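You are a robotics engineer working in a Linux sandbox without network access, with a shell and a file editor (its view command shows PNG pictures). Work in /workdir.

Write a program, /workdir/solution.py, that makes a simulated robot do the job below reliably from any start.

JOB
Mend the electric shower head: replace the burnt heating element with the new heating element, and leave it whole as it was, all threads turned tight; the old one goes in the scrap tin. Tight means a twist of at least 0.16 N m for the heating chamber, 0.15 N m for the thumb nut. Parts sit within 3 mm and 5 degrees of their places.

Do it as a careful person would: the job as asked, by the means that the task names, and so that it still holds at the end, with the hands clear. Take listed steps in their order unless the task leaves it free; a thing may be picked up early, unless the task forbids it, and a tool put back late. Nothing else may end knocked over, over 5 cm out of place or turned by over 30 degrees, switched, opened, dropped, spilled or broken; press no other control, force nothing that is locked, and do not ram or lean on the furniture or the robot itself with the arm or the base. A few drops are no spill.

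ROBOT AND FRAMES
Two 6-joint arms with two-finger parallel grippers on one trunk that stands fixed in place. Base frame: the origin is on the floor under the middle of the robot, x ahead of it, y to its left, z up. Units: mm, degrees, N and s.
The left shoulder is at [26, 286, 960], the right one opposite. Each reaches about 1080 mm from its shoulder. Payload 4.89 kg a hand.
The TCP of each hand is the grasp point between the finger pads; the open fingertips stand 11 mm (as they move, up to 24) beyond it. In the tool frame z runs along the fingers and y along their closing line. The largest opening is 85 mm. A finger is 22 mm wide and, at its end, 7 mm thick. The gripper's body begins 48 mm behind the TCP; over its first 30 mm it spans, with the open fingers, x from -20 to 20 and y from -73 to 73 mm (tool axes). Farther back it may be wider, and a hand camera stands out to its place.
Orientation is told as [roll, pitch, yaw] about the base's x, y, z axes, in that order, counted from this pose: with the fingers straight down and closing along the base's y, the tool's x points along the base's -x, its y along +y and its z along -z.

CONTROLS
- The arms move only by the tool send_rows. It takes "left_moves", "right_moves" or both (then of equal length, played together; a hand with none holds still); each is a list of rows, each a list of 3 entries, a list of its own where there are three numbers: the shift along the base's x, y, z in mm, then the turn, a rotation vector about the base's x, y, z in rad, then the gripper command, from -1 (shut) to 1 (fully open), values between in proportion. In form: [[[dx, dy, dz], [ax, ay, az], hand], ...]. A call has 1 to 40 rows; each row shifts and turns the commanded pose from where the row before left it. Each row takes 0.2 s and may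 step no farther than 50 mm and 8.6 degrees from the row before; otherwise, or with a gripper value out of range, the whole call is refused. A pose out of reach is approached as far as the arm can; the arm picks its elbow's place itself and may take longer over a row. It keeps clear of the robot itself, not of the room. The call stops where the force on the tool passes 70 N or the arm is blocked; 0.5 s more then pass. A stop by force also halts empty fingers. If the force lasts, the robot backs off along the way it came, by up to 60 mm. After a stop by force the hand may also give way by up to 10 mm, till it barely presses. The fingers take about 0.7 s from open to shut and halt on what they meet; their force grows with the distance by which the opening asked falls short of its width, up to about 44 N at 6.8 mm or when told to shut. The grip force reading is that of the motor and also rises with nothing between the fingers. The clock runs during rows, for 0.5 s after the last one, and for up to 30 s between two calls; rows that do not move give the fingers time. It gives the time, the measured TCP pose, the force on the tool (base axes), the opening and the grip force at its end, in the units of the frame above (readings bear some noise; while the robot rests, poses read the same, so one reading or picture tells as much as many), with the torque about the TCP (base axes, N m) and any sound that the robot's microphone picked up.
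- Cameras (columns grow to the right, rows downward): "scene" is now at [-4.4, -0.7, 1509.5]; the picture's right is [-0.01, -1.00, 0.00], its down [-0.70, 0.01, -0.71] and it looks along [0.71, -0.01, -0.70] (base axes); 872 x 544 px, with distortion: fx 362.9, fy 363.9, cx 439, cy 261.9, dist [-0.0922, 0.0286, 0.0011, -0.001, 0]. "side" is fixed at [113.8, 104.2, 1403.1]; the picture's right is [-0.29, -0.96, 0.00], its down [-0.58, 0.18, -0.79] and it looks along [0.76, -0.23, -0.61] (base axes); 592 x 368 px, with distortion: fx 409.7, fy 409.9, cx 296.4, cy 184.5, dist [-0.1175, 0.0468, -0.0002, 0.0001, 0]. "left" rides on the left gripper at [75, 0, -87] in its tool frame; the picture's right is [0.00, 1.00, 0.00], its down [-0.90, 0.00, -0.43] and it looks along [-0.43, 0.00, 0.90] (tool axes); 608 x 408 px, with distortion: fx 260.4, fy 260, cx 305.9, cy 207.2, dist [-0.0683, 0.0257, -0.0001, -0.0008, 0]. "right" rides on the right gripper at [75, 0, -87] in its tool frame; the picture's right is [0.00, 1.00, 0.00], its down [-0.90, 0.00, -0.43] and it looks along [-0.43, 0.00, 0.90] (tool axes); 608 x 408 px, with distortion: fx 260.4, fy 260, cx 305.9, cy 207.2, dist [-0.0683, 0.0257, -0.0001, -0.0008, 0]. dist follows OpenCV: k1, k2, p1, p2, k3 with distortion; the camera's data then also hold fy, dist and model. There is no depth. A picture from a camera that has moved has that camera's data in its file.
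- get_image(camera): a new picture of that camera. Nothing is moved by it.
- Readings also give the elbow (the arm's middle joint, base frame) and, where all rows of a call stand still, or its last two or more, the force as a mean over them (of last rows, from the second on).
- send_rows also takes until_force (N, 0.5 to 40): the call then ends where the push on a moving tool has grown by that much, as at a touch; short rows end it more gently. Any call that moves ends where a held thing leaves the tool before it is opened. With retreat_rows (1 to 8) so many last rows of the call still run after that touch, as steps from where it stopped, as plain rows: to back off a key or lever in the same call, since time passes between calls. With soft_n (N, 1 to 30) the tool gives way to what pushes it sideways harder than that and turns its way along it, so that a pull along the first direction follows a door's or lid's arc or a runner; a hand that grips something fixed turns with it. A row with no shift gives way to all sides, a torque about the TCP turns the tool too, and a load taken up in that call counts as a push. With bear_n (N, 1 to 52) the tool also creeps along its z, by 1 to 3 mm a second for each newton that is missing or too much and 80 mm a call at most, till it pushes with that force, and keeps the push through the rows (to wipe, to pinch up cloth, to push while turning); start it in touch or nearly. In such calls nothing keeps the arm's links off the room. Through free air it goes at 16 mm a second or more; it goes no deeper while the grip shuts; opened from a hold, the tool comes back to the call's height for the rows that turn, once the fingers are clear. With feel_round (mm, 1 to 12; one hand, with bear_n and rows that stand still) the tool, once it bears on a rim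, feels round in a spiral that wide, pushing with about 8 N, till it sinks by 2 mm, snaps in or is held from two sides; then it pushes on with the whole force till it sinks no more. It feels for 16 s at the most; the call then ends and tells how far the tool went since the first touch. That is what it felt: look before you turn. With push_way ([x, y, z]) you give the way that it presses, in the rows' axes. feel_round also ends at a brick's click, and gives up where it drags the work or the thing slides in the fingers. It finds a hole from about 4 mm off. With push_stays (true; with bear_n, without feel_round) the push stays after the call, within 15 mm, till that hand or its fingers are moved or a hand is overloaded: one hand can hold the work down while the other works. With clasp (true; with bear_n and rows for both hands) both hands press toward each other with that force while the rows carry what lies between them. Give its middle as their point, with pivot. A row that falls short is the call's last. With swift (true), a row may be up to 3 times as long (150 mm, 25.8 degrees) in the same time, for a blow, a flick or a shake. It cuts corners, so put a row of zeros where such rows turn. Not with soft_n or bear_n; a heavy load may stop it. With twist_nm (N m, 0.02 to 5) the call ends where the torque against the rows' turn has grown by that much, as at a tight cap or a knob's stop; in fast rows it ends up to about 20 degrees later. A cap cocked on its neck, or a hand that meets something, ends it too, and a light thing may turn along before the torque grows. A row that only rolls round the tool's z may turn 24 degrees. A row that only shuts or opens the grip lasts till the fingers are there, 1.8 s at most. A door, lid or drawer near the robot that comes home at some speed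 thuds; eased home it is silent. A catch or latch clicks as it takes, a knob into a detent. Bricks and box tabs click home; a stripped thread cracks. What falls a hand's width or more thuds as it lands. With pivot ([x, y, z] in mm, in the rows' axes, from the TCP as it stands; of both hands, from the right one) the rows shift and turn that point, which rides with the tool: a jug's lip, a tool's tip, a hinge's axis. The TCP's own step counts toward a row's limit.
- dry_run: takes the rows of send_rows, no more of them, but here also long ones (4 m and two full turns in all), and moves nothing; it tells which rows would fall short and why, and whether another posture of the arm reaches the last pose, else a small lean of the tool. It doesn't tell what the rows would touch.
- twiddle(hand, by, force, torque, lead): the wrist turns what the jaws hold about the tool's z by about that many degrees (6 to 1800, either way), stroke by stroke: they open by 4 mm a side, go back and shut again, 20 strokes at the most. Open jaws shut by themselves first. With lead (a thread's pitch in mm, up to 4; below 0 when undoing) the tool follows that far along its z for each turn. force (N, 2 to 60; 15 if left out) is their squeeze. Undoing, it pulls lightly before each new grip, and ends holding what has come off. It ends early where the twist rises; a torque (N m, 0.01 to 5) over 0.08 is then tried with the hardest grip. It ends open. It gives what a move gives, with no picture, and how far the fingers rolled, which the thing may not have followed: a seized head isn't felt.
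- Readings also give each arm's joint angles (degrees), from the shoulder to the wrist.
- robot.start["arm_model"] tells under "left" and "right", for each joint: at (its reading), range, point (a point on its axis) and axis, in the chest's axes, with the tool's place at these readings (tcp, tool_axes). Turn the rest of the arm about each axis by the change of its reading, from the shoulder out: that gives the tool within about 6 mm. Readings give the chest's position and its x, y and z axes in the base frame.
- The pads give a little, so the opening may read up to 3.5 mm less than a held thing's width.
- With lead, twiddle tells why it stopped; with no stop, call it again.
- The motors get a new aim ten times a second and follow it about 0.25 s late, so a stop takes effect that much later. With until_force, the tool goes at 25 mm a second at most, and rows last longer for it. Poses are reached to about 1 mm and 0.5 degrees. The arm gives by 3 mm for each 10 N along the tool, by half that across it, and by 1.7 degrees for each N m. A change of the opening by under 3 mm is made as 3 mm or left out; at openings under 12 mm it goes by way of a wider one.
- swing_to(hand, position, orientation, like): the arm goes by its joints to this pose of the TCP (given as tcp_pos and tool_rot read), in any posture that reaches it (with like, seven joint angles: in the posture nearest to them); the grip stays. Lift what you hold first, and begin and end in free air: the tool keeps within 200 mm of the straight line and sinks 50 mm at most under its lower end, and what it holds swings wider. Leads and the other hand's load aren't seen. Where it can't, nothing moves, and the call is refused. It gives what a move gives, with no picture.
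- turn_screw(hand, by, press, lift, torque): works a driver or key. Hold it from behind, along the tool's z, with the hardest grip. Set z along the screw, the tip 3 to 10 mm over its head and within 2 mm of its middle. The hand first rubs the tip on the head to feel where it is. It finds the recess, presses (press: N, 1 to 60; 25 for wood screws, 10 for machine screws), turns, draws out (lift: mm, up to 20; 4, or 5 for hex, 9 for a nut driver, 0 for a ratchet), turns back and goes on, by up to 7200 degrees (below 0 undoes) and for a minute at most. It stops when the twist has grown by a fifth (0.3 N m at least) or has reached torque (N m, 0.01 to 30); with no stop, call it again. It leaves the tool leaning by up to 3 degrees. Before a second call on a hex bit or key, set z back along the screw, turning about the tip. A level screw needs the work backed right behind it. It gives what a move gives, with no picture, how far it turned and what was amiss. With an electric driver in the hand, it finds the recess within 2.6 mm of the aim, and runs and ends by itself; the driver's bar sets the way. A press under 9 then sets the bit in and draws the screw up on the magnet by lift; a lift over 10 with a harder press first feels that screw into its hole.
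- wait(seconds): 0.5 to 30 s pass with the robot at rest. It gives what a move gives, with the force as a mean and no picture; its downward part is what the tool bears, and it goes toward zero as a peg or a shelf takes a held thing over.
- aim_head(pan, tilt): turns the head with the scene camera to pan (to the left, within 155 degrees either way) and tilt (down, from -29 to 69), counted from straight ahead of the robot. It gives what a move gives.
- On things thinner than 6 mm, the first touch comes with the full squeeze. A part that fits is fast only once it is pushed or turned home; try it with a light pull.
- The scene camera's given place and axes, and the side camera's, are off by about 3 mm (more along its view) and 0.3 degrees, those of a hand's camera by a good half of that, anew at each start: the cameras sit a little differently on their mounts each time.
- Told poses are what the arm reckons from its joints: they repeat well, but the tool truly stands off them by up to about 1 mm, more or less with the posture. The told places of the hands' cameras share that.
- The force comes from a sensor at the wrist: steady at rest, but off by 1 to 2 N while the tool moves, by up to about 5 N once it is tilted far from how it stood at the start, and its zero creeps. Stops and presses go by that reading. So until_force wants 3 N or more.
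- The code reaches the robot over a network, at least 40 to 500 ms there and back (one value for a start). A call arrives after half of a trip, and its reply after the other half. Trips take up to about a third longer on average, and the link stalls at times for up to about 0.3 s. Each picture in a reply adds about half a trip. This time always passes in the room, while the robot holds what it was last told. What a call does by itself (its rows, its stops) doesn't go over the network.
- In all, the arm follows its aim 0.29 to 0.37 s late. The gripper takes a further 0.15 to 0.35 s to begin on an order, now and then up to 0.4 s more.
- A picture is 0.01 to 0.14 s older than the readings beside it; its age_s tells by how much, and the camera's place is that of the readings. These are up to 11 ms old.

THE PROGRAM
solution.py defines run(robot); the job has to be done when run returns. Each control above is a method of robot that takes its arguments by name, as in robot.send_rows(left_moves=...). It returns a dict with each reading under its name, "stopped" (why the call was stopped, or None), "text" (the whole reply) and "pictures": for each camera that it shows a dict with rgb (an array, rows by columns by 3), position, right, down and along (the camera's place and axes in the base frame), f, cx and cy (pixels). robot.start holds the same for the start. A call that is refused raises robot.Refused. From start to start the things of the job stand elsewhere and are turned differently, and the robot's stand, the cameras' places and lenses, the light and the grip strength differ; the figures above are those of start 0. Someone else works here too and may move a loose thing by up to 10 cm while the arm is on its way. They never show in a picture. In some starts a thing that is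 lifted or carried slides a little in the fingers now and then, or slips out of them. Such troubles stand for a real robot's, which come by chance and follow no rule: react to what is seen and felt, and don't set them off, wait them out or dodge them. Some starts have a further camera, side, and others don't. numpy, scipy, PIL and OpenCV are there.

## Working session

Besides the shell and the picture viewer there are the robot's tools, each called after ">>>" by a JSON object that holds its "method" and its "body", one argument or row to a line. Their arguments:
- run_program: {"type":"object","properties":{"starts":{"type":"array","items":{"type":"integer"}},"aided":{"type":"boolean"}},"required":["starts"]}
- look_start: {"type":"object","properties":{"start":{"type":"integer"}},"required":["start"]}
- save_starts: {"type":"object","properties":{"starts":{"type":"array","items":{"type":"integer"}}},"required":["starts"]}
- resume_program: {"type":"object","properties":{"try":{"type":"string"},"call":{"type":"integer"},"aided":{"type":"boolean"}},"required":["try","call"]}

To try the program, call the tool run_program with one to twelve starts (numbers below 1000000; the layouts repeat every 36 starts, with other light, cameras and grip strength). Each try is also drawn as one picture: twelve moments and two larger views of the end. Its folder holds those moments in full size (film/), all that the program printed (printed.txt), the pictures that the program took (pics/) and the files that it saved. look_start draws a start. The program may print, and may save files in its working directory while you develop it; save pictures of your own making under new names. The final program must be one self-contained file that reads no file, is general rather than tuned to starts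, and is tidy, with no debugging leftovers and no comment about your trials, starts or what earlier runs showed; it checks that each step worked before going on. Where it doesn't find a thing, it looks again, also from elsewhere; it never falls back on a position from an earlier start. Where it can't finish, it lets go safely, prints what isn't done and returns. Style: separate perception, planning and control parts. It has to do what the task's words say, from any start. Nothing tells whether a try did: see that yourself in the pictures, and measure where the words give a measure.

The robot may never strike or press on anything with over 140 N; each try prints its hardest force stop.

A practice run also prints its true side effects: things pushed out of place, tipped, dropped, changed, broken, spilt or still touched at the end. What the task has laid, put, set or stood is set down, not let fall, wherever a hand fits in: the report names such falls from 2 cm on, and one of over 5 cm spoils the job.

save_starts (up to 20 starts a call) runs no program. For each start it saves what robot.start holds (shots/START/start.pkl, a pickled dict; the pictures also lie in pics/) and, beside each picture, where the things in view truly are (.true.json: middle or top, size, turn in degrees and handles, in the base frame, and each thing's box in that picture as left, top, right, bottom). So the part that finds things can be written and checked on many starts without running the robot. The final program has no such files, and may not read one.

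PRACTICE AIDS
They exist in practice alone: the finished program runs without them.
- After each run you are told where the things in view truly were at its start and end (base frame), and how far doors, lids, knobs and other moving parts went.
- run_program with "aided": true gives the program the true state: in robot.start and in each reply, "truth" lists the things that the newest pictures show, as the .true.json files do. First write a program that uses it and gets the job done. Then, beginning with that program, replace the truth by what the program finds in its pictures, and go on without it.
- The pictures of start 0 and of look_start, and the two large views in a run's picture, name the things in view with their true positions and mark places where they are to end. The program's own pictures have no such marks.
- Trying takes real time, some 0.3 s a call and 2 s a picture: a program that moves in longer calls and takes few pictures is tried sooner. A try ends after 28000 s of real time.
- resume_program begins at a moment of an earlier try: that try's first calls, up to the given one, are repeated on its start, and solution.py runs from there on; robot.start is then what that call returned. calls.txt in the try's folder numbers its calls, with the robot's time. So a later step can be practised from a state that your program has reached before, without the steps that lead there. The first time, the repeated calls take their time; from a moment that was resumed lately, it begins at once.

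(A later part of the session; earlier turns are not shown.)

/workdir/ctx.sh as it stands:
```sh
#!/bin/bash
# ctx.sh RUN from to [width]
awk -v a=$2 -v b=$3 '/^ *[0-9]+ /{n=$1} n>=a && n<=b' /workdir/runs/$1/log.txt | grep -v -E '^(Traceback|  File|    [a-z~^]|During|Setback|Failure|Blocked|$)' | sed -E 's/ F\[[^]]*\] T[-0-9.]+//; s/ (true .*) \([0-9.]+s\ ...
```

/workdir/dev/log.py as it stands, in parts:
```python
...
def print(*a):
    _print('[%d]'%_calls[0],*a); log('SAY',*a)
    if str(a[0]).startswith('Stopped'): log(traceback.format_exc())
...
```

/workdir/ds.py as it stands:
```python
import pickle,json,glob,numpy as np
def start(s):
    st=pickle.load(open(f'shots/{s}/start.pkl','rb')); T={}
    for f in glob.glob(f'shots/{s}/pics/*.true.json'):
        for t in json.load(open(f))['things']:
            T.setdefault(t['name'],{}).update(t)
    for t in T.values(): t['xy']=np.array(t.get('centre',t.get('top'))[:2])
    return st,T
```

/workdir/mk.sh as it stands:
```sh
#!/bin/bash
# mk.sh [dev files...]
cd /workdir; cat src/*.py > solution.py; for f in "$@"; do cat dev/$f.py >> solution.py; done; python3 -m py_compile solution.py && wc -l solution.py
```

>>> {"method": "resume_program", "body": {
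  "try": "030_start461",
  "call": 83,
  "aided": true
}}

```text
start 461: the program crashed; ended at 193 s after 0 calls; force stops 0; side effects: shower body is still touched; picture: runs/031_start461/film.png
truly, at the start (base frame, mm): shower body middle [755.0, -11.0, 765.0], turned -23.0 degrees; spray face middle [770.0, -17.0, 814.0], turned -23.0 degrees; seal ring middle [770.0, -17.0, 842.0], turned -23.0 degrees; new heating element middle [614.0, 132.0, 775.0], turned -41.0 degrees; thumb nut middle [770.0, -17.0, 853.0], turned -23.0 degrees; scrap tin top [991.0, -247.0, 744.0], turned -32.0 degrees; spares block middle [614.0, 132.0, 750.0], turned -41.0 degrees; woven napkin middle [570.0, 460.0, 768.0], its own corners [[625.0, 475.0, 765.0], [527.0, 453.0, 740.0], [583.0, 377.0, 740.0], [668.0, 491.0, 740.0]], 23% lying open; leaflet middle [969.0, 142.0, 873.0], turned -48.0 degrees
truly, at the end (base frame, mm): shower body middle [755.0, -10.0, 765.0], turned -23.0 degrees; spray face middle [770.0, -17.0, 814.0], turned -23.0 degrees; seal ring middle [770.0, -17.0, 842.0], turned -23.0 degrees; new heating element middle [614.0, 132.0, 775.0], turned -41.0 degrees; thumb nut middle [802.0, -63.0, 752.0], turned 27.0 degrees; scrap tin top [991.0, -247.0, 744.0], turned -32.0 degrees; spares block middle [614.0, 132.0, 750.0], turned -41.0 degrees; scrap tin middle [991.0, -247.0, 756.0], turned -32.0 degrees; leaflet middle [969.0, 142.0, 873.0], turned -48.0 degrees
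Traceback (most recent call last):
  File "solution.py", line 2202, in run
    start=dict(ds.start(int(plan['try'].rsplit('start')[-1])%36)[0]); start.update(robot.start)
               ~~~~~~~~^^^^^^^^^^^^^^^^^^^^^^^^^^^^^^^^^^^^^^^^^
  File "/workdir/ds.py", line 3, in start
    st=pickle.load(open(f'shots/{s}/start.pkl','rb')); T={}
                   ~~~~^^^^^^^^^^^^^^^^^^^^^^^^^^^^^
FileNotFoundError: [Errno 2] No such file or directory: 'shots/29/start.pkl'
```

```bash
cd /workdir && sed -i "s#f'shots/#f'/workdir/shots/#g" ds.py && python3 -c "import ds; print(list(ds.start(29)[0])[:30])" && ./mk.sh log resume
```

```text
['stopped', 'text', 'time', 'left_tcp_pos', 'left_tool_rot', 'left_wrist_force', 'left_ft_torque', 'left_gripper_width', 'left_finger_force', 'left_joint angles', 'left_elbow', 'right_tcp_pos', 'right_tool_rot', 'right_wrist_force', 'right_ft_torque', 'right_gripper_width', 'right_finger_force', 'right_joint angles', 'right_elbow', 'chest position', 'chest axes', 'head pan, tilt', 'pictures', 'arm_model']
2218 solution.py
```

>>> {"method": "resume_program", "body": {
  "try": "030_start461",
  "call": 83,
  "aided": true
}}

```text
start 461: the program ran to its end; ended at 444 s after 110 calls; force stops 0; side effects: none; picture: runs/032_start461/film.png
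truly, at the start (base frame, mm): shower body middle [755.0, -11.0, 765.0], turned -23.0 degrees; spray face middle [770.0, -17.0, 814.0], turned -23.0 degrees; seal ring middle [770.0, -17.0, 842.0], turned -23.0 degrees; new heating element middle [614.0, 132.0, 775.0], turned -41.0 degrees; thumb nut middle [770.0, -17.0, 853.0], turned -23.0 degrees; scrap tin top [991.0, -247.0, 744.0], turned -32.0 degrees; spares block middle [614.0, 132.0, 750.0], turned -41.0 degrees; woven napkin middle [570.0, 460.0, 768.0], its own corners [[625.0, 475.0, 765.0], [527.0, 453.0, 740.0], [583.0, 377.0, 740.0], [668.0, 491.0, 740.0]], 23% lying open; leaflet middle [969.0, 142.0, 873.0], turned -48.0 degrees
truly, at the end (base frame, mm): shower body middle [731.0, 23.0, 765.0], turned -23.0 degrees; spray face middle [746.0, 17.0, 814.0], turned -24.0 degrees; seal ring middle [746.0, 17.0, 842.0], turned -25.0 degrees; new heating element middle [614.0, 132.0, 775.0], turned -41.0 degrees; heating chamber middle [746.0, 17.0, 804.0], turned -23.0 degrees; thumb nut middle [746.0, 17.0, 853.0], turned 145.0 degrees; scrap tin top [991.0, -247.0, 744.0], turned -32.0 degrees; spares block middle [614.0, 132.0, 750.0], turned -41.0 degrees; leaflet middle [969.0, 142.0, 873.0], turned -48.0 degrees; woven napkin middle [570.0, 460.0, 768.0], its own corners [[625.0, 475.0, 765.0], [527.0, 453.0, 740.0], [583.0, 377.0, 740.0], [668.0, 491.0, 740.0]], 23% lying open; scrap tin middle [991.0, -247.0, 756.0], turned -32.0 degrees
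[17] Setback: the thumb nut was too close to the head for the fingers.
```

```bash
cd /workdir && ls -d runs/029* runs/027* | tr '\n' ' '; cat > dev/fake_plan.txt <<'EOF'
{441: {'drop thumb nut': ('lay_aside', 0, 0), 'drop seal ring': ('put_on', 0, 0)},
 444: {'drop spray face': ('lay_aside', 0, 0), 'drop sieve disc': ('lay_aside', 0, 0)},
 470: {'drop thumb nut': ('lay_aside', 58, 20), 'drop seal ring': ('lay_aside', 56, 200)},
 471: {'drop thumb nut': ('put_on', 50, 100), 'drop seal ring': ('put_on', 52, 280)},
 472: {'drop sieve disc': ('lay_aside', 25, 60), 'drop spray face': ('put_on', 30, 0)},
 473: {'drop sieve disc': ('put_on', 45, 200), 'drop spray face': ('lay_aside', 55, 90)},
 474: {'drop heating chamber': ('lay_aside', 20, 0), 'drop sieve disc': ('put_on', 70, 0)},
 475: {'drop heating chamber': ('put_on', 50, 270), 'drop spray face': ('put_on', 80, 270)},
 476: {'drop burnt heating element': ('scrap', 30, 270)},
 477: {'drop new heating element': ('plug_in', 30, 90)},
 478: {'drop new heating element': ('plug_in', 55, 20), 'drop burnt heating element': ('scrap', 55, 270)},
 479: {'drop heating chamber': ('lay_aside', 70, 300), 'drop sieve disc': ('lay_aside', 12, 100)}}
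EOF
./mk.sh log fake
```

```text
runs/027_start440 runs/027_start441 runs/027_start442 runs/027_start443 runs/027_start444 runs/027_start445 runs/027_start446 runs/027_start447 runs/027_start448 runs/027_start449 runs/027_start450 runs/027_start451 runs/029_start441 runs/029_start442 runs/029_start449 runs/029_start460 runs/029_start461 runs/029_start463 runs/029_start464 runs/029_start465 runs/029_start467 runs/029_start468 2288 solution.py
```

>>> {"method": "run_program", "body": {
  "starts": [441,444,470,471,472,473,474,475,476,477,478,479],
  "aided": true
}}

```text
start 441: the program ran to its end; ended at 413 s after 187 calls; force stops 1, the hardest at 75 N; side effects: none; picture: runs/033_start441/film.png
truly, at the start (base frame, mm): shower body middle [746.0, -14.0, 765.0], turned -50.0 degrees; spray face middle [757.0, -26.0, 814.0], turned -50.0 degrees; new heating element middle [626.0, 198.0, 775.0], turned -27.0 degrees; thumb nut middle [757.0, -26.0, 853.0], turned -50.0 degrees; scrap tin top [1012.0, -142.0, 744.0], turned -78.0 degrees; spares block middle [626.0, 198.0, 750.0], turned -27.0 degrees
truly, at the end (base frame, mm): shower body middle [753.0, -4.0, 765.0], turned -48.0 degrees; spray face middle [700.0, -112.0, 787.0], turned 4.0 degrees; seal ring middle [704.0, -141.0, 787.0], turned 8.0 degrees; new heating element middle [626.0, 198.0, 775.0], turned -27.0 degrees; heating chamber middle [699.0, -97.0, 783.0], turned 18.0 degrees; thumb nut middle [651.0, 2.0, 752.0], turned 111.0 degrees; burnt heating element middle [764.0, -16.0, 781.0], turned -49.0 degrees; scrap tin top [1012.0, -142.0, 744.0], turned -78.0 degrees; spares block middle [626.0, 198.0, 750.0], turned -27.0 degrees; woven napkin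 middle [570.0, 531.0, 768.0], its own corners [[625.0, 546.0, 765.0], [527.0, 523.0, 740.0], [583.0, 448.0, 740.0], [668.0, 562.0, 740.0]], 23% lying open
[80] Setback: FAKE drop.
[134] Setback: the thumb nut did not meet the table.
[137] Setback: the right hand was stopped on its way.
[187] Stopped: the shower head is nowhere to be seen. Not done: take off the seal ring, take off the spray face, take off the sieve disc, take off the heating chamber, scrap the burnt heating element, plug in the new heating element, put back the heating chamber, put back the sieve disc, put back the spray face, put back the seal ring, put back the thumb nut.

start 444: the program ran to its end; ended at 961 s after 420 calls; force stops 0; side effects: none; picture: runs/033_start444/film.png
truly, at the start (base frame, mm): shower body middle [832.0, -116.0, 765.0], turned -82.0 degrees; spray face middle [834.0, -132.0, 814.0], turned -82.0 degrees; seal ring middle [834.0, -132.0, 842.0], turned -82.0 degrees; new heating element middle [627.0, 113.0, 775.0], turned -50.0 degrees; thumb nut middle [834.0, -132.0, 853.0], turned -82.0 degrees; scrap tin top [999.0, -231.0, 744.0], turned -67.0 degrees; spares block middle [627.0, 113.0, 750.0], turned -50.0 degrees
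truly, at the end (base frame, mm): shower body middle [829.0, -116.0, 765.0], turned -83.0 degrees; spray face middle [831.0, -131.0, 814.0], turned -89.0 degrees; seal ring middle [831.0, -132.0, 842.0], turned 30.0 degrees; new heating element middle [831.0, -132.0, 780.0], turned -84.0 degrees; heating chamber middle [831.0, -132.0, 804.0], turned 21.0 degrees; thumb nut middle [831.0, -132.0, 853.0], turned -118.0 degrees; burnt heating element middle [1004.0, -276.0, 756.0], turned -73.0 degrees; scrap tin top [999.0, -231.0, 744.0], turned -67.0 degrees; scrap tin middle [999.0, -231.0, 756.0], turned -67.0 degrees; woven napkin middle [570.0, 460.0, 768.0], its own corners [[625.0, 475.0, 765.0], [527.0, 453.0, 740.0], [583.0, 377.0, 740.0], [668.0, 491.0, 740.0]], 23% lying open; leaflet middle [1004.0, 130.0, 873.0], turned -53.0 degrees; spares block middle [627.0, 113.0, 750.0], turned -50.0 degrees
[96] Setback: what the right hand held has slipped out.
[125] Setback: FAKE drop.
[150] Setback: FAKE drop.
[340] Setback: the seal ring was not where it had been.

start 470: the program ran to its end; ended at 329 s after 126 calls; force stops 0; side effects: none; picture: runs/033_start470/film.png
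truly, at the start (base frame, mm): shower body middle [835.0, -119.0, 765.0], turned -113.0 degrees; spray face middle [828.0, -134.0, 814.0], turned -113.0 degrees; seal ring middle [828.0, -134.0, 842.0], turned -113.0 degrees; new heating element middle [655.0, 90.0, 775.0], turned -64.0 degrees; thumb nut middle [828.0, -134.0, 853.0], turned -113.0 degrees; scrap tin top [1018.0, -255.0, 744.0], turned -67.0 degrees; spares block middle [655.0, 90.0, 750.0], turned -64.0 degrees; woven napkin middle [605.0, 425.0, 768.0], its own corners [[661.0, 440.0, 765.0], [562.0, 417.0, 740.0], [618.0, 342.0, 740.0], [703.0, 456.0, 740.0]], 23% lying open; leaflet middle [1005.0, 100.0, 873.0], turned -50.0 degrees
truly, at the end (base frame, mm): shower body middle [822.0, -120.0, 765.0], turned -114.0 degrees; spray face middle [815.0, -135.0, 814.0], turned -114.0 degrees; seal ring middle [815.0, -135.0, 842.0], turned -114.0 degrees; new heating element middle [655.0, 90.0, 775.0], turned -64.0 degrees; thumb nut middle [1054.0, -145.0, 752.0], turned -79.0 degrees; scrap tin top [1018.0, -255.0, 744.0], turned -67.0 degrees; woven napkin middle [605.0, 425.0, 768.0], its own corners [[661.0, 440.0, 765.0], [562.0, 417.0, 740.0], [618.0, 342.0, 740.0], [703.0, 456.0, 740.0]], 23% lying open; spares block middle [655.0, 90.0, 750.0], turned -64.0 degrees
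[91] Setback: FAKE drop.
[125] Stopped: the thumb nut is nowhere to be seen. Not done: take off the thumb nut, take off the seal ring, take off the spray face, take off the sieve disc, take off the heating chamber, scrap the burnt heating element, plug in the new heating element, put back the heating chamber, put back the sieve disc, put back the spray face, put back the seal ring, put back the thumb nut.

start 471: the program ran to its end; ended at 989 s after 484 calls; force stops 0; side effects: none; picture: runs/033_start471/film.png
truly, at the start (base frame, mm): shower body middle [524.0, -545.0, 765.0], turned -33.0 degrees; spray face middle [538.0, -554.0, 814.0], turned -33.0 degrees; seal ring middle [538.0, -554.0, 842.0], turned -33.0 degrees; new heating element middle [555.0, -237.0, 775.0], turned -107.0 degrees; thumb nut middle [538.0, -554.0, 853.0], turned -33.0 degrees; scrap tin top [590.0, -760.0, 744.0], turned -94.0 degrees; spares block middle [555.0, -237.0, 750.0], turned -107.0 degrees; woven napkin middle [778.0, 23.0, 768.0], its own corners [[828.0, -6.0, 765.0], [743.0, 48.0, 740.0], [729.0, -45.0, 740.0], [869.0, -24.0, 740.0]], 23% lying open
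truly, at the end (base frame, mm): shower body middle [510.0, -507.0, 765.0], turned -35.0 degrees; spray face middle [523.0, -516.0, 814.0], turned -48.0 degrees; new heating element middle [523.0, -516.0, 780.0], turned -34.0 degrees; heating chamber middle [523.0, -516.0, 804.0], turned -11.0 degrees; thumb nut middle [523.0, -516.0, 853.0], turned -108.0 degrees; burnt heating element middle [588.0, -716.0, 756.0], turned 84.0 degrees; scrap tin top [590.0, -760.0, 744.0], turned -94.0 degrees; scrap tin middle [590.0, -760.0, 756.0], turned -94.0 degrees; leaflet middle [855.0, -507.0, 873.0], turned -87.0 degrees; spares block middle [555.0, -237.0, 750.0], turned -107.0 degrees
[296] Setback: FAKE drop.
[317] Setback: the seal ring was too close to the head for the fingers.
[380] Setback: FAKE drop.

start 472: the program ran to its end; ended at 337 s after 165 calls; force stops 0; side effects: none; picture: runs/033_start472/film.png
truly, at the start (base frame, mm): shower body middle [799.0, -221.0, 765.0], turned -8.0 degrees; spray face middle [815.0, -224.0, 814.0], turned -8.0 degrees; seal ring middle [815.0, -224.0, 842.0], turned -8.0 degrees; new heating element middle [635.0, 5.0, 775.0], turned -59.0 degrees; thumb nut middle [815.0, -224.0, 853.0], turned -8.0 degrees; scrap tin top [1047.0, -321.0, 744.0], turned -44.0 degrees; spares block middle [635.0, 5.0, 750.0], turned -59.0 degrees; woven napkin middle [605.0, 354.0, 768.0], its own corners [[661.0, 369.0, 765.0], [562.0, 347.0, 740.0], [618.0, 271.0, 740.0], [703.0, 385.0, 740.0]], 23% lying open
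truly, at the end (base frame, mm): shower body middle [799.0, -221.0, 765.0], turned -9.0 degrees; sieve disc middle [836.0, -192.0, 783.0], turned -36.0 degrees; spray face middle [803.0, -80.0, 764.0], turned -9.0 degrees; seal ring middle [768.0, -320.0, 744.0], turned -69.0 degrees; new heating element middle [635.0, 5.0, 775.0], turned -59.0 degrees; thumb nut middle [864.0, -320.0, 747.0], turned 130.0 degrees; scrap tin top [1047.0, -321.0, 744.0], turned -44.0 degrees; woven napkin middle [605.0, 354.0, 768.0], its own corners [[661.0, 369.0, 765.0], [562.0, 347.0, 740.0], [618.0, 271.0, 740.0], [703.0, 385.0, 740.0]], 23% lying open; spares block middle [635.0, 5.0, 750.0], turned -59.0 degrees
[124] Setback: FAKE drop.
[165] Stopped: the sieve disc is nowhere to be seen. Not done: take off the sieve disc, take off the heating chamber, scrap the burnt heating element, plug in the new heating element, put back the heating chamber, put back the sieve disc, put back the spray face, put back the seal ring, put back the thumb nut.

start 473: the program ran to its end; ended at 324 s after 157 calls; force stops 0; side effects: none; picture: runs/033_start473/film.png
truly, at the start (base frame, mm): shower body middle [767.0, -66.0, 765.0], turned -83.0 degrees; spray face middle [769.0, -82.0, 814.0], turned -83.0 degrees; seal ring middle [769.0, -82.0, 842.0], turned -83.0 degrees; new heating element middle [648.0, 136.0, 775.0], turned -56.0 degrees; thumb nut middle [769.0, -82.0, 853.0], turned -83.0 degrees; scrap tin top [1016.0, -200.0, 744.0], turned -20.0 degrees; spares block middle [648.0, 136.0, 750.0], turned -56.0 degrees; woven napkin middle [605.0, 496.0, 768.0], its own corners [[661.0, 510.0, 765.0], [562.0, 488.0, 740.0], [618.0, 413.0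, 740.0], [703.0, 526.0, 740.0]], 23% lying open; leaflet middle [1021.0, 181.0, 873.0], turned -58.0 degrees
truly, at the end (base frame, mm): shower body middle [767.0, -66.0, 765.0], turned -83.0 degrees; sieve disc middle [769.0, -82.0, 817.0], turned -84.0 degrees; spray face middle [941.0, -12.0, 764.0], turned -78.0 degrees; seal ring middle [662.0, -105.0, 744.0], turned -84.0 degrees; new heating element middle [648.0, 136.0, 775.0], turned -56.0 degrees; heating chamber middle [769.0, -82.0, 804.0], turned -83.0 degrees; thumb nut middle [673.0, -34.0, 747.0], turned -84.0 degrees; scrap tin top [1016.0, -200.0, 744.0], turned -20.0 degrees; spares block middle [648.0, 136.0, 750.0], turned -56.0 degrees; woven napkin middle [605.0, 496.0, 768.0], its own corners [[661.0, 510.0, 765.0], [562.0, 488.0, 740.0], [618.0, 413.0, 740.0], [703.0, 526.0, 740.0]], 23% lying open
[108] Setback: FAKE drop.
[156] Stopped: the spray face is nowhere to be seen. Not done: take off the spray face, take off the sieve disc, take off the heating chamber, scrap the burnt heating element, plug in the new heating element, put back the heating chamber, put back the sieve disc, put back the spray face, put back the seal ring, put back the thumb nut.

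start 474: the program ran to its end; ended at 457 s after 210 calls; force stops 0; side effects: none; picture: runs/033_start474/film.png
truly, at the start (base frame, mm): shower body middle [757.0, -24.0, 765.0], turned 24.0 degrees; spray face middle [772.0, -17.0, 814.0], turned 24.0 degrees; new heating element middle [623.0, 121.0, 775.0], turned -63.0 degrees; thumb nut middle [772.0, -17.0, 853.0], turned 24.0 degrees; scrap tin top [989.0, -231.0, 744.0], turned -66.0 degrees; spares block middle [623.0, 121.0, 750.0], turned -63.0 degrees; woven napkin middle [570.0, 460.0, 768.0], its own corners [[625.0, 475.0, 765.0], [527.0, 453.0, 740.0], [583.0, 377.0, 740.0], [668.0, 491.0, 740.0]], 23% lying open
truly, at the end (base frame, mm): shower body middle [756.0, -23.0, 765.0], turned 24.0 degrees; sieve disc middle [856.0, -243.0, 747.0], turned 24.0 degrees; spray face middle [736.0, -185.0, 764.0], turned 24.0 degrees; seal ring middle [724.0, 80.0, 744.0], turned 23.0 degrees; new heating element middle [623.0, 121.0, 775.0], turned -63.0 degrees; heating chamber middle [902.0, 81.0, 764.0], turned 39.0 degrees; thumb nut middle [820.0, -112.0, 747.0], turned 156.0 degrees; burnt heating element middle [771.0, -16.0, 780.0], turned 24.0 degrees; scrap tin top [989.0, -231.0, 744.0], turned -66.0 degrees; leaflet middle [993.0, 155.0, 873.0], turned -50.0 degrees; spares block middle [623.0, 121.0, 750.0], turned -63.0 degrees; woven napkin middle [570.0, 460.0, 768.0], its own corners [[625.0, 475.0, 765.0], [527.0, 453.0, 740.0], [583.0, 377.0, 740.0], [668.0, 491.0, 740.0]], 23% lying open; scrap tin middle [989.0, -231.0, 756.0], turned -66.0 degrees
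[163] Setback: FAKE drop.
[195] Setback: the fingers met something over the heating chamber.
[196] Setback: the right hand was stopped on its way.
[197] Setback: the right hand was stopped on its way.
[201] Setback: the fingers met something over the heating chamber.
[202] Setback: the right hand was stopped on its way.
[204] Setback: the right hand was stopped on its way.
[208] Setback: the fingers met something over the heating chamber.
[208] Stopped: the fingers met something over the heating chamber. Not done: take off the heating chamber, scrap the burnt heating element, plug in the new heating element, put back the heating chamber, put back the sieve disc, put back the spray face, put back the seal ring, put back the thumb nut.

start 475: the program ran to its end; ended at 822 s after 394 calls; force stops 0; side effects: none; picture: runs/033_start475/film.png
truly, at the start (base frame, mm): shower body middle [841.0, -91.0, 765.0], turned -37.0 degrees; spray face middle [855.0, -101.0, 814.0], turned -37.0 degrees; seal ring middle [855.0, -101.0, 842.0], turned -37.0 degrees; new heating element middle [633.0, 120.0, 775.0], turned -43.0 degrees; thumb nut middle [855.0, -101.0, 853.0], turned -37.0 degrees; scrap tin top [1020.0, -236.0, 744.0], turned -61.0 degrees; spares block middle [633.0, 120.0, 750.0], turned -43.0 degrees; woven napkin middle [570.0, 460.0, 768.0], its own corners [[625.0, 475.0, 765.0], [527.0, 453.0, 740.0], [583.0, 377.0, 740.0], [668.0, 491.0, 740.0]], 23% lying open; leaflet middle [983.0, 113.0, 873.0], turned -43.0 degrees
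truly, at the end (base frame, mm): shower body middle [843.0, -89.0, 765.0], turned -37.0 degrees; spray face middle [883.0, -166.0, 793.0], turned -47.0 degrees; seal ring middle [748.0, -136.0, 744.0], turned -8.0 degrees; new heating element middle [856.0, -99.0, 780.0], turned -35.0 degrees; thumb nut middle [806.0, -197.0, 747.0], turned 147.0 degrees; scrap tin top [1020.0, -236.0, 744.0], turned -61.0 degrees; woven napkin middle [570.0, 460.0, 768.0], its own corners [[625.0, 475.0, 765.0], [527.0, 453.0, 740.0], [583.0, 377.0, 740.0], [668.0, 491.0, 740.0]], 23% lying open; spares block middle [633.0, 120.0, 750.0], turned -43.0 degrees
[239] Setback: FAKE drop.
[259] Setback: the left hand missed the heating chamber.
[261] Setback: the left hand was stopped on its way.
[359] Setback: FAKE drop.
[394] Stopped: the spray face is nowhere to be seen. Not done: put back the spray face, put back the seal ring, put back the thumb nut.

start 476: the program ran to its end; ended at 505 s after 235 calls; force stops 0; side effects: none; picture: runs/033_start476/film.png
truly, at the start (base frame, mm): shower body middle [682.0, -105.0, 765.0], turned -104.0 degrees; spray face middle [678.0, -121.0, 814.0], turned -104.0 degrees; seal ring middle [678.0, -121.0, 842.0], turned -104.0 degrees; new heating element middle [625.0, 110.0, 775.0], turned -51.0 degrees; thumb nut middle [678.0, -121.0, 853.0], turned -104.0 degrees; scrap tin top [1011.0, -229.0, 744.0], turned -29.0 degrees; spares block middle [625.0, 110.0, 750.0], turned -51.0 degrees
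truly, at the end (base frame, mm): shower body middle [681.0, -105.0, 765.0], turned -104.0 degrees; sieve disc middle [774.0, -265.0, 747.0], turned -104.0 degrees; spray face middle [823.0, -72.0, 764.0], turned -119.0 degrees; seal ring middle [583.0, -73.0, 744.0], turned 12.0 degrees; new heating element middle [625.0, 110.0, 775.0], turned -51.0 degrees; heating chamber middle [557.0, 12.0, 792.0], turned 171.0 degrees; thumb nut middle [773.0, -168.0, 747.0], turned 46.0 degrees; burnt heating element middle [678.0, -152.0, 779.0], turned -96.0 degrees; scrap tin top [1011.0, -229.0, 744.0], turned -29.0 degrees; woven napkin middle [570.0, 460.0, 768.0], its own corners [[625.0, 475.0, 765.0], [527.0, 453.0, 740.0], [583.0, 377.0, 740.0], [668.0, 491.0, 740.0]], 23% lying open; spares block middle [625.0, 110.0, 750.0], turned -51.0 degrees
[179] Setback: FAKE drop.
[235] Stopped: the burnt heating element is nowhere to be seen. Not done: scrap the burnt heating element, plug in the new heating element, put back the heating chamber, put back the sieve disc, put back the spray face, put back the seal ring, put back the thumb nut.

start 477: the program ran to its end; ended at 800 s after 405 calls; force stops 0; side effects: none; picture: runs/033_start477/film.png
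truly, at the start (base frame, mm): shower body middle [746.0, -14.0, 765.0], turned -50.0 degrees; spray face middle [757.0, -26.0, 814.0], turned -50.0 degrees; seal ring middle [757.0, -26.0, 842.0], turned -50.0 degrees; new heating element middle [626.0, 198.0, 775.0], turned -27.0 degrees; thumb nut middle [757.0, -26.0, 853.0], turned -50.0 degrees; scrap tin top [1012.0, -142.0, 744.0], turned -78.0 degrees; spares block middle [626.0, 198.0, 750.0], turned -27.0 degrees; woven napkin middle [570.0, 531.0, 768.0], its own corners [[625.0, 546.0, 765.0], [527.0, 523.0, 740.0], [583.0, 448.0, 740.0], [668.0, 562.0, 740.0]], 23% lying open; leaflet middle [986.0, 222.0, 873.0], turned -45.0 degrees
truly, at the end (base frame, mm): shower body middle [766.0, -27.0, 765.0], turned -36.0 degrees; spray face middle [780.0, -36.0, 814.0], turned -45.0 degrees; seal ring middle [780.0, -36.0, 842.0], turned -39.0 degrees; new heating element middle [780.0, -37.0, 780.0], turned -35.0 degrees; heating chamber middle [780.0, -37.0, 804.0], turned -49.0 degrees; thumb nut middle [780.0, -37.0, 853.0], turned 88.0 degrees; burnt heating element middle [999.0, -154.0, 757.0], turned 105.0 degrees; scrap tin top [1012.0, -142.0, 744.0], turned -78.0 degrees; scrap tin middle [1012.0, -142.0, 756.0], turned -78.0 degrees; woven napkin middle [570.0, 531.0, 768.0], its own corners [[625.0, 546.0, 765.0], [527.0, 523.0, 740.0], [583.0, 448.0, 740.0], [668.0, 562.0, 740.0]], 23% lying open; leaflet middle [986.0, 222.0, 873.0], turned -45.0 degrees; spares block middle [626.0, 198.0, 750.0], turned -27.0 degrees
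[206] Setback: the shower head's pipe was not where it had been.

start 478: the program ran to its end; ended at 540 s after 259 calls; force stops 0; side effects: none; picture: runs/033_start478/film.png
truly, at the start (base frame, mm): shower body middle [744.0, -82.0, 765.0], turned -1.0 degrees; spray face middle [760.0, -82.0, 814.0], turned -1.0 degrees; seal ring middle [760.0, -82.0, 842.0], turned -1.0 degrees; new heating element middle [655.0, 77.0, 775.0], turned -29.0 degrees; thumb nut middle [760.0, -82.0, 853.0], turned -1.0 degrees; scrap tin top [1023.0, -250.0, 744.0], turned -31.0 degrees; spares block middle [655.0, 77.0, 750.0], turned -29.0 degrees; woven napkin middle [605.0, 425.0, 768.0], its own corners [[661.0, 440.0, 765.0], [562.0, 417.0, 740.0], [618.0, 342.0, 740.0], [703.0, 456.0, 740.0]], 23% lying open
truly, at the end (base frame, mm): shower body middle [744.0, -80.0, 765.0], turned -2.0 degrees; sieve disc middle [797.0, 40.0, 747.0], turned -2.0 degrees; spray face middle [821.0, -285.0, 764.0], turned -2.0 degrees; seal ring middle [810.0, -176.0, 744.0], turned -2.0 degrees; new heating element middle [876.0, -73.0, 753.0], turned 122.0 degrees; heating chamber middle [880.0, -141.0, 792.0], turned -86.0 degrees; thumb nut middle [713.0, -178.0, 747.0], turned 66.0 degrees; burnt heating element middle [1036.0, -270.0, 757.0], turned -44.0 degrees; scrap tin top [1023.0, -250.0, 744.0], turned -31.0 degrees; spares block middle [655.0, 77.0, 750.0], turned -29.0 degrees; woven napkin middle [605.0, 425.0, 768.0], its own corners [[661.0, 440.0, 765.0], [562.0, 417.0, 740.0], [618.0, 342.0, 740.0], [703.0, 456.0, 740.0]], 23% lying open; leaflet middle [1032.0, 107.0, 873.0], turned -42.0 degrees; scrap tin middle [1023.0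, -250.0, 756.0], turned -31.0 degrees
[179] Setback: FAKE drop.
[243] Setback: FAKE drop.
[257] Setback: the right hand has no free way.
[258] Setback: the right hand has no free way.
[258] Setback: the right hand has no free way.
[258] Setback: the right hand has no free way.
[258] Setback: the right hand has no free way.
[258] Setback: the right hand has no free way.
[258] Setback: the right hand has no free way.
[258] Stopped: the right hand has no free way. Not done: plug in the new heating element, put back the heating chamber, put back the sieve disc, put back the spray face, put back the seal ring, put back the thumb nut.

start 479: the program ran to its end; ended at 498 s after 220 calls; force stops 0; side effects: none; picture: runs/033_start479/film.png
truly, at the start (base frame, mm): shower body middle [785.0, -100.0, 765.0], turned -23.0 degrees; spray face middle [800.0, -107.0, 814.0], turned -23.0 degrees; seal ring middle [800.0, -107.0, 842.0], turned -23.0 degrees; new heating element middle [619.0, 100.0, 775.0], turned -56.0 degrees; thumb nut middle [800.0, -107.0, 853.0], turned -23.0 degrees; scrap tin top [1001.0, -241.0, 744.0], turned -52.0 degrees; spares block middle [619.0, 100.0, 750.0], turned -56.0 degrees; woven napkin middle [570.0, 460.0, 768.0], its own corners [[625.0, 475.0, 765.0], [527.0, 453.0, 740.0], [583.0, 377.0, 740.0], [668.0, 491.0, 740.0]], 23% lying open
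truly, at the end (base frame, mm): shower body middle [786.0, -99.0, 765.0], turned -23.0 degrees; sieve disc middle [802.0, -286.0, 747.0], turned -76.0 degrees; spray face middle [777.0, 38.0, 764.0], turned -39.0 degrees; seal ring middle [753.0, -203.0, 744.0], turned -55.0 degrees; new heating element middle [619.0, 100.0, 775.0], turned -56.0 degrees; heating chamber middle [901.0, -214.0, 764.0], turned 176.0 degrees; thumb nut middle [849.0, -203.0, 747.0], turned 95.0 degrees; burnt heating element middle [801.0, -105.0, 780.0], turned -23.0 degrees; scrap tin top [998.0, -241.0, 744.0], turned -51.0 degrees; scrap tin middle [998.0, -241.0, 756.0], turned -51.0 degrees; woven napkin middle [570.0, 460.0, 768.0], its own corners [[625.0, 475.0, 765.0], [527.0, 453.0, 740.0], [583.0, 377.0, 740.0], [668.0, 491.0, 740.0]], 23% lying open; leaflet middle [1008.0, 136.0, 873.0], turned -44.0 degrees
[119] Setback: FAKE drop.
[177] Setback: FAKE drop.
[190] Setback: the fingers met something over the heating chamber.
[195] Setback: the fingers met something over the heating chamber.
[199] Setback: the fingers met something over the heating chamber.
[203] Setback: the fingers met something over the heating chamber.
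[207] Setback: the fingers met something over the heating chamber.
[212] Setback: the fingers met something over the heating chamber.
[217] Setback: the fingers met something over the heating chamber.
[217] Stopped: the fingers met something over the heating chamber. Not done: take off the heating chamber, scrap the burnt heating element, plug in the new heating element, put back the heating chamber, put back the sieve disc, put back the spray face, put back the seal ring, put back the thumb nut.
```

```bash
cd /workdir && ./ctx.sh 033_start441 112 140 210 | sed 's/_lay4\/g\/g\/_lay2\///; s/_go2//'
```

```text
112 258 nut:take_off/unscrew/regrip/close_on R n1 d[-0.2,-0.7,-2.0] g39 unti=8.0 > p[761.8,-25.2,875.0] y-146 w38.8
113 260 nut:take_off/unscrew/regrip/close_on R n2 g0 > p[761.8,-25.1,875.1] y-146 w25.6
114 265 nut:take_off/unscrew R n19 d[0.0,0.0,1.2] w[0,0,332] g0 > p[761.5,-24.6,876.0] y-174 w25.6
115 266 nut:take_off/unscrew/regrip R n2 g39 > p[761.5,-24.6,877.1] y-174 w39.2
116 270 nut:take_off/unscrew/regrip R n16 w[0,0,-332] g39 > p[761.9,-25.2,877.1] y-146 w39.2
117 272 nut:take_off/unscrew/regrip R n3 g39 > p[761.9,-25.1,877.2] y-146 w39.2
118 273 nut:take_off/unscrew/regrip/close_on R n1 g39 unti=8.0 > p[761.9,-25.1,877.2] y-146 w39.2
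119 274 nut:take_off/unscrew/regrip/close_on R n2 g0 > p[761.9,-25.1,877.3] y-146 w26.0
120 279 nut:take_off/unscrew R n19 d[0.0,0.0,1.2] w[0,0,332] g0 > p[761.4,-24.8,878.6] y-174 w26.0
121 281 nut:take_off/unscrew/regrip R n2 g39 > p[761.3,-24.9,879.3] y-174 w39.6
122 285 nut:take_off/unscrew/regrip R n16 w[0,0,-332] g39 > p[761.8,-25.1,878.6] y-146 w39.6
123 286 nut:take_off/unscrew/regrip R n3 g39 > p[761.8,-25.0,878.6] y-146 w39.6
124 287 nut:take_off/unscrew/regrip/close_on R n1 d[0.6,0.1,-1.4] g39 unti=8.0 > p[762.8,-24.9,877.5] y-146 w39.6
125 289 nut:take_off/unscrew/regrip/close_on R n2 g0 > p[762.2,-24.6,877.8] y-146 w25.6
126 294 nut:take_off/unscrew R n19 d[0.0,0.0,1.2] w[0,0,332] g0 > p[762.5,-25.1,878.8] y-174 w25.2
127 295 nut:take_off/unscrew R n4 d[0.0,0.0,1.5] g0 > p[762.6,-24.9,880.9] y-174 w25.2
128 297 nut:take_off/unscrew R n4 d[0.0,0.0,1.5] g0 > p[762.7,-24.9,882.4] y-174 w25.2
129 299 nut:take_off R n6 d[0.0,0.0,12.0] g0 > p[762.7,-24.9,894.3] y-174 w25.2
130 300 nut:take_off/rise R n1 d[0.0,0.0,4.1] g0 > p[762.4,-25.1,898.8] y-174 w25.2
131 304 nut:lay_aside/ R n18 d[-48.0,-96.2,-112.0] w[0,0,-90] g0 > p[714.0,-124.1,787.7] y95 w25.2 HEARD pop
132 305 nut:lay_aside/ R n1 d[-0.1,3.1,-1.6] w[-1,0,1] g0 > p[715.1,-122.7,788.0] y96 w25.2
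133 PIC d019 right nut:lay_aside | NOW shower body [752.0,-5.0,765.0] tilt 0 yaw -48.0 | NOW spray face [714.0,-83.0,802.0] tilt 92 yaw -13.0 | NOW seal ring [708.0,-110.0,798.0] tilt 92 yaw -13
    = find_held None (0.0s)
134 307 nut:lay_aside R n12 d[0.0,0.0,-29.0] g0 unti=3.5 > p[715.1,-122.9,786.8] y96 w25.2 TOUCH
SAY Setback: the thumb nut did not meet the table.
135 309 get_clear/rise R n8 d[0.0,0.0,111.3] g0 > p[715.8,-122.7,898.0] y96 w25.2
136 310 get_clear/rise R n1 d[-1.9,1.7,0.1] g0 > p[714.1,-120.2,898.4] y96 w25.2
137 313 nut:lay_aside/ R n11 d[-48.1,48.0,-112.0] w[0,0,-30] g0 > p[669.1,-71.3,860.0] y66 w24.8 STOP stopped in row 11 (right hand): the force on the tool passed its limit at 75 N (the read
      ODD {'stops so far': '1, the hardest at 75 N'}
SAY Setback: the right hand was stopped on its way.
138 315 get_clear/rise R n3 d[0.0,0.0,38.1] g0 > p[669.4,-71.2,895.9] y66 w24.8
      ODD {'stops so far': '1, the hardest at 75 N'}
139 316 get_clear/rise R n1 d[-0.3,-0.1,2.2] g0 > p[668.6,-71.3,898.0] y66 w24.8
      ODD {'stops so far': '1, the hardest at 75 N'}
140 317 get_clear/_push/release_head L n2 g40 > p[701.8,52.0,774.5] y-48 w40.4
      ODD {'stops so far': '1, the hardest at 75 N'}
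```

```bash
cd /workdir && ./ctx.sh 033_start474 178 200 210 | sed 's/_lay4\/g\/g\/_lay2\///; s/_go2//'; echo;  ./ctx.sh 033_start479 184 195 210 | sed 's/_lay4\/g\/g\/_lay2\///; s/_go2//'
```

```text
178 397 chamber:locate/seek_part/seek/find/ R n11 d[-43.6,81.3,0.0] w[0,0,73] g64 > p[738.0,93.9,959.6] y2 w63.7
179 PIC d034 right chamber:locate/seek_part/seek/find
    = find_part None (0.7s)
180 401 chamber:locate/seek_part/seek/find/ R n10 d[79.8,-127.0,0.0] w[0,0,60] g64 > p[817.3,-33.2,959.3] y62 w63.7
181 PIC d035 right chamber:locate/seek_part/seek/find
    = find_part None (0.8s)
182 404 chamber:locate/seek_part/seek/_push/release_head L n2 g40 > p[686.4,-53.7,776.5] y24 w40.2
183 405 chamber:locate/seek_part/seek/_push/release_head/ R n4 d[-46.2,17.3,-59.6] g64 > p[771.5,-16.0,900.1] y62 w63.7
184 408 chamber:locate/seek_part/seek/_push/release_head L n10 d[-61.2,-26.9,120.2] g40 > p[625.7,-80.6,896.6] y24 w40.2
185 412 chamber:locate/seek_part/seek/_push/release_head/go_left L n15 d[-174.9,501.3,183.1] w[-11,48,-21] g40 > p[450.8,421.0,1079.2] y-0 w40.2
186 413 chamber:locate/seek_part/seek/_push/release_head/go_left L n1 d[-0.8,-1.0,0.8] g40 > p[449.7,419.9,1080.3] y-0 w40.2
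187 420 chamber:locate/seek_part/seek/ R n28 d[46.0,14.6,59.6] w[-1,0,-213] g64 > p[818.3,-0.7,959.5] y-151 w63.7
188 PIC d036 right chamber:locate/seek_part/seek
    = find_part Spot(887.4,99.2,-50.5 tilt90) true heating chamber [902.0,81.0] 39.0
189 429 chamber:locate/seek_part/seek/find/ R n21 d[-80.0,94.6,0.0] w[0,0,153] g64 > p[738.0,94.5,959.3] y2 w63.7
190 PIC d037 right chamber:locate/seek_part/seek/find
    = find_part Spot(887.9,99.6,-51.1 tilt90) true heating chamber [902.0,81.0] 39.0
191 431 chamber:pick_up R n2 g72 > p[737.9,94.6,959.3] y2 w71.8
192 434 chamber:pick_up/over_part/hover/ R n12 d[79.1,-75.8,-91.9] w[15,30,-51] g72 > p[816.3,19.0,867.2] y-51 w71.8
193 436 chamber:pick_up/over_part/hover/ R n1 d[0.3,-1.0,0.9] g72 > p[817.3,18.0,868.0] y-51 w71.8
194 PIC d038 right chamber:pick_up/over_part/hover
    = find_near Spot(887.3,99.1,-51.2 tilt90) true heating chamber [902.0,81.0] 39.0
195 438 chamber:pick_up/close_on R n29 d[92.8,53.6,-90.3] g72 unti=8.0 > p[829.2,25.2,854.4] y-51 w71.8
      ODD {'right hand out of reach, approached as far as the arm can': 'row 5 (row 5: joint 3 at its end (1 is at the shoulder); short by 5.0 mm and 0.0 degrees)'}
SAY Setback: the fingers met something over the heating chamber.
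196 440 get_clear/rise R n4 d[0.0,0.0,47.6] g72 > p[827.3,24.2,877.8] y-51 w71.8
      ODD {'right hand out of reach, approached as far as the arm can': 'row 3 (row 3: joint 3 at its end (1 is at the shoulder); short by 12.0 mm and 0.0 degrees)'}
SAY Setback: the right hand was stopped on its way.
197 441 get_clear/rise R n2 d[0.0,0.0,24.2] g72 > p[825.7,23.8,891.6] y-51 w71.8
      ODD {'right hand out of reach, approached as far as the arm can': 'row 2 (row 2: joint 3 at its end (1 is at the shoulder); short by 11.0 mm and 0.0 degrees)'}
SAY Setback: the right hand was stopped on its way.
198 442 get_clear/rise R n1 d[0.0,0.0,10.4] g72 > p[824.7,23.9,901.4] y-51 w71.8
199 443 chamber:pick_up/over_part/hover/ R n1 d[-6.3,-4.3,-33.9] w[0,1,0] g72 > p[819.5,19.0,867.9] y-51 w71.8
200 PIC d039 right chamber:pick_up/over_part/hover
    = find_near Spot(887.6,99.4,-51.0 tilt90) true heating chamber [902.0,81.0] 39.0

184 417 chamber:pick_up R n2 g72 > p[887.3,-166.1,961.2] y-55 w71.2
185 419 chamber:pick_up/over_part/hover/_push/release_head L n2 g40 > p[714.3,-68.6,776.2] y-23 w40.3
186 422 chamber:pick_up/over_part/hover/_push/release_head L n10 d[-61.3,26.6,120.3] g40 > p[653.2,-41.4,896.2] y-23 w40.3
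187 425 chamber:pick_up/over_part/hover/_push/release_head/go_left L n14 d[-203.0,461.6,183.7] w[11,48,21] g40 > p[450.3,419.6,1079.6] y-0 w40.3
188 428 chamber:pick_up/over_part/hover/ R n9 d[14.5,-55.5,-90.7] w[12,3,-39] g72 > p[902.1,-222.2,870.3] y-94 w71.5
189 PIC d036 right chamber:pick_up/over_part/hover
    = find_near Spot(903.6,-191.1,-93.9 tilt90) true heating chamber [901.0,-214.0] 176.0
190 434 chamber:pick_up/close_on R n19 d[-0.3,0.3,-90.3] g72 unti=8.0 > p[903.3,-222.4,789.3] y-94 w71.5 TOUCH
SAY Setback: the fingers met something over the heating chamber.
191 436 get_clear/rise R n8 d[0.0,0.0,112.7] g72 > p[902.1,-222.5,901.3] y-94 w71.5
192 437 get_clear/rise R n1 d[-0.6,1.1,0.7] g72 > p[901.1,-221.0,902.0] y-94 w71.2
193 438 chamber:pick_up/over_part/hover/ R n1 d[-0.0,0.0,-31.5] g72 > p[901.3,-221.2,870.8] y-94 w71.2
194 PIC d037 right chamber:pick_up/over_part/hover
    = find_near Spot(903.6,-191.1,-93.9 tilt90) true heating chamber [901.0,-214.0] 176.0
195 444 chamber:pick_up/close_on R n19 d[0.1,0.0,-90.3] g72 unti=8.0 > p[902.2,-220.8,789.3] y-94 w72.0 TOUCH
SAY Setback: the fingers met something over the heating chamber.
```

```bash
cd /workdir && awk '/^ *[0-9]+ /{n=$1} n>=70 && n<=135' runs/033_start441/log.txt | grep -v -E 'regrip R n(2|3|16) ' | sed 's/_lay4\/g\/g\/_lay2\///; s/_go2//; s/nut:take_off.//' | cut -c1-330 | head -70
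```

```text
72 177 unscrew/regrip/close_on R n1 d[-0.2,0.8,-2.0] g39 unti=8.0 > p[762.1,-24.7,879.2] y-146 F[0.3,0.3,0.6] T0.02 w38.8
73 179 unscrew/regrip/close_on R n2 g0 > p[761.5,-23.7,879.1] y-146 F[-1.2,2.4,1.5] T0.04 w25.6
74 184 unscrew R n19 d[0.0,0.0,1.2] w[0,0,332] g0 > p[761.5,-24.4,880.7] y-174 F[-2.2,1.2,0.3] T-0.02 w24.8
75 186 unscrew R n4 d[0.0,0.0,1.5] g0 > p[761.8,-24.4,882.2] y-174 F[0.6,-0.1,0.4] T0.00 w24.8
76 187 unscrew R n4 d[0.0,0.0,1.5] g0 > p[761.8,-24.4,884.3] y-174 F[0.2,-0.2,0.6] T-0.01 w24.8
77 189 R n6 d[0.0,0.0,12.0] g0 > p[761.7,-24.2,895.9] y-174 F[0.3,-0.1,-0.3] T-0.01 w24.8
78 190 rise R n1 d[0.0,0.0,3.1] g0 > p[761.9,-24.1,899.1] y-174 F[0.6,-0.1,-0.3] T0.00 w24.8
79 192 nut:_lay4/g R n3 d[0.3,0.0,15.0] g35 > p[762.6,-24.2,914.1] y-174 F[0.5,0.0,0.6] T0.00 w34.8
80 194 nut:_lay4/g R n2 g0 > p[762.6,-24.2,914.2] y-174 F[0.5,-0.1,0.4] T0.00 w0.0
SAY Setback: FAKE drop.
81 195 get_clear R n2 g41 > p[762.6,-24.2,914.2] y-174 F[0.5,-0.1,0.4] T0.00 w41.2
82 196 get_clear/rise R n1 d[0.0,0.0,0.7] g41 > p[762.6,-24.2,914.2] y-174 F[0.5,-0.2,0.5] T0.01 w41.2
 83 PIC d016 right nut:locate/see_seated | NOW thumb nut [760.0,-24.0,861.0] tilt 0 yaw 71.0
    = find_seated None (0.0s)
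84 200 nut:locate/see_seated/ R n13 d[4.6,-29.6,46.0] w[0,0,-86] g41 > p[767.1,-54.0,961.5] y99 F[0.1,0.1,0.7] T0.01 w41.2
85 201 nut:locate/see_seated/ R n1 d[-0.3,-0.4,-1.5] g41 > p[767.0,-53.9,959.8] y100 F[0.6,-0.1,0.9] T0.00 w41.2
 86 PIC d017 right nut:locate/see_seated
    = find_seated 13.0 (0.0s)
87 203 R n2 g43 > p[766.9,-53.9,959.9] y100 F[0.1,-0.1,0.7] T-0.01 w44.0
88 204 over_head/ R n4 d[-4.9,29.6,-58.0] g43 > p[761.6,-24.2,901.5] y100 F[0.6,-0.4,0.7] T0.00 w44.0
 89 PIC d018 right over_head
91 209 unscrew/regrip R n12 w[0,0,-246] g39 > p[762.0,-24.2,901.2] y-146 F[0.2,0.0,0.4] T0.01 w39.2
93 213 unscrew/regrip/close_on R n6 d[0.0,0.0,-29.8] g39 unti=8.0 > p[761.9,-24.1,871.8] y-146 F[0.4,0.1,0.7] T0.02 w38.8
94 215 unscrew/regrip/close_on R n2 g0 > p[761.6,-23.7,871.9] y-146 F[-0.7,2.3,1.4] T0.01 w24.8
95 217 unscrew R n6 w[0,0,30] g0 > p[761.4,-23.7,872.2] y-116 F[-2.8,3.3,2.7] T-0.07 w24.8
96 221 unscrew R n17 d[0.0,0.0,1.0] w[0,0,302] g0 > p[762.2,-23.9,874.6] y-174 F[-0.3,1.5,2.9] T-0.04 w24.8
100 229 unscrew/regrip/close_on R n1 g39 unti=8.0 > p[762.4,-24.0,873.5] y-146 F[0.2,0.1,0.4] T0.01 w39.6
101 231 unscrew/regrip/close_on R n2 g0 > p[761.9,-23.7,873.7] y-146 F[-0.4,2.6,0.6] T0.01 w25.2
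102 236 unscrew R n19 d[0.0,0.0,1.2] w[0,0,332] g0 > p[762.1,-23.7,876.0] y-174 F[-0.3,1.1,3.4] T-0.04 w24.8
106 244 unscrew/regrip/close_on R n1 g39 unti=8.0 > p[761.7,-24.3,874.9] y-146 F[0.4,-0.2,0.6] T0.00 w39.6
107 246 unscrew/regrip/close_on R n2 g0 > p[761.4,-23.8,874.9] y-146 F[-0.9,1.6,1.1] T-0.01 w25.6
108 250 unscrew R n19 d[0.0,0.0,1.2] w[0,0,332] g0 > p[761.9,-24.1,876.2] y-174 F[-0.3,0.5,-0.8] T0.02 w25.2
112 258 unscrew/regrip/close_on R n1 d[-0.2,-0.7,-2.0] g39 unti=8.0 > p[761.8,-25.2,875.0] y-146 F[0.0,0.2,0.8] T0.01 w38.8
113 260 unscrew/regrip/close_on R n2 g0 > p[761.8,-25.1,875.1] y-146 F[0.0,0.4,0.9] T0.00 w25.6
114 265 unscrew R n19 d[0.0,0.0,1.2] w[0,0,332] g0 > p[761.5,-24.6,876.0] y-174 F[-0.7,0.3,0.8] T0.00 w25.6
118 273 unscrew/regrip/close_on R n1 g39 unti=8.0 > p[761.9,-25.1,877.2] y-146 F[-0.1,-0.3,0.3] T0.00 w39.2
119 274 unscrew/regrip/close_on R n2 g0 > p[761.9,-25.1,877.3] y-146 F[-0.2,-0.2,0.6] T0.00 w26.0
120 279 unscrew R n19 d[0.0,0.0,1.2] w[0,0,332] g0 > p[761.4,-24.8,878.6] y-174 F[-0.4,0.4,0.6] T0.01 w26.0
124 287 unscrew/regrip/close_on R n1 d[0.6,0.1,-1.4] g39 unti=8.0 > p[762.8,-24.9,877.5] y-146 F[-0.1,-0.5,0.8] T0.01 w39.6
125 289 unscrew/regrip/close_on R n2 g0 > p[762.2,-24.6,877.8] y-146 F[-0.3,-0.1,1.3] T-0.01 w25.6
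126 294 unscrew R n19 d[0.0,0.0,1.2] w[0,0,332] g0 > p[762.5,-25.1,878.8] y-174 F[-0.4,0.7,-0.1] T0.00 w25.2
127 295 unscrew R n4 d[0.0,0.0,1.5] g0 > p[762.6,-24.9,880.9] y-174 F[0.3,-0.2,-0.9] T0.01 w25.2
128 297 unscrew R n4 d[0.0,0.0,1.5] g0 > p[762.7,-24.9,882.4] y-174 F[0.2,0.0,-0.9] T0.00 w25.2
129 299 R n6 d[0.0,0.0,12.0] g0 > p[762.7,-24.9,894.3] y-174 F[0.2,-0.7,-1.0] T0.00 w25.2
130 300 rise R n1 d[0.0,0.0,4.1] g0 > p[762.4,-25.1,898.8] y-174 F[0.5,-0.5,-0.9] T0.01 w25.2
131 304 nut:lay_aside/ R n18 d[-48.0,-96.2,-112.0] w[0,0,-90] g0 > p[714.0,-124.1,787.7] y95 F[-1.0,-8.2,5.0] T-0.17 w25.2 HEARD pop
132 305 nut:lay_aside/ R n1 d[-0.1,3.1,-1.6] w[-1,0,1] g0 > p[715.1,-122.7,788.0] y96 F[-1.5,-14.3,8.8] T-0.34 w25.2
133 PIC d019 right nut:lay_aside | NOW shower body [752.0,-5.0,765.0] tilt 0 yaw -48.0 | NOW spray face [714.0,-83.0,802.0] tilt 92 yaw -13.0 | NOW seal ring [708.0,-110.0,798.0] tilt 92 yaw -13.0 | NOW heating chamber [717.0,-69.0,808.0] tilt 103 yaw -30.0 | HELD foot [1.4,-0.7,24.0] tilt 90 spin 90
    = find_held None (0.0s)
134 307 nut:lay_aside R n12 d[0.0,0.0,-29.0] g0 unti=3.5 > p[715.1,-122.9,786.8] y96 F[-0.1,-2.2,0.8] T-0.05 w25.2 TOUCH
SAY Setback: the thumb nut did not meet the table.
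135 309 get_clear/rise R n8 d[0.0,0.0,111.3] g0 > p[715.8,-122.7,898.0] y96 F[0.7,-0.1,0.2] T-0.01 w25.2
```

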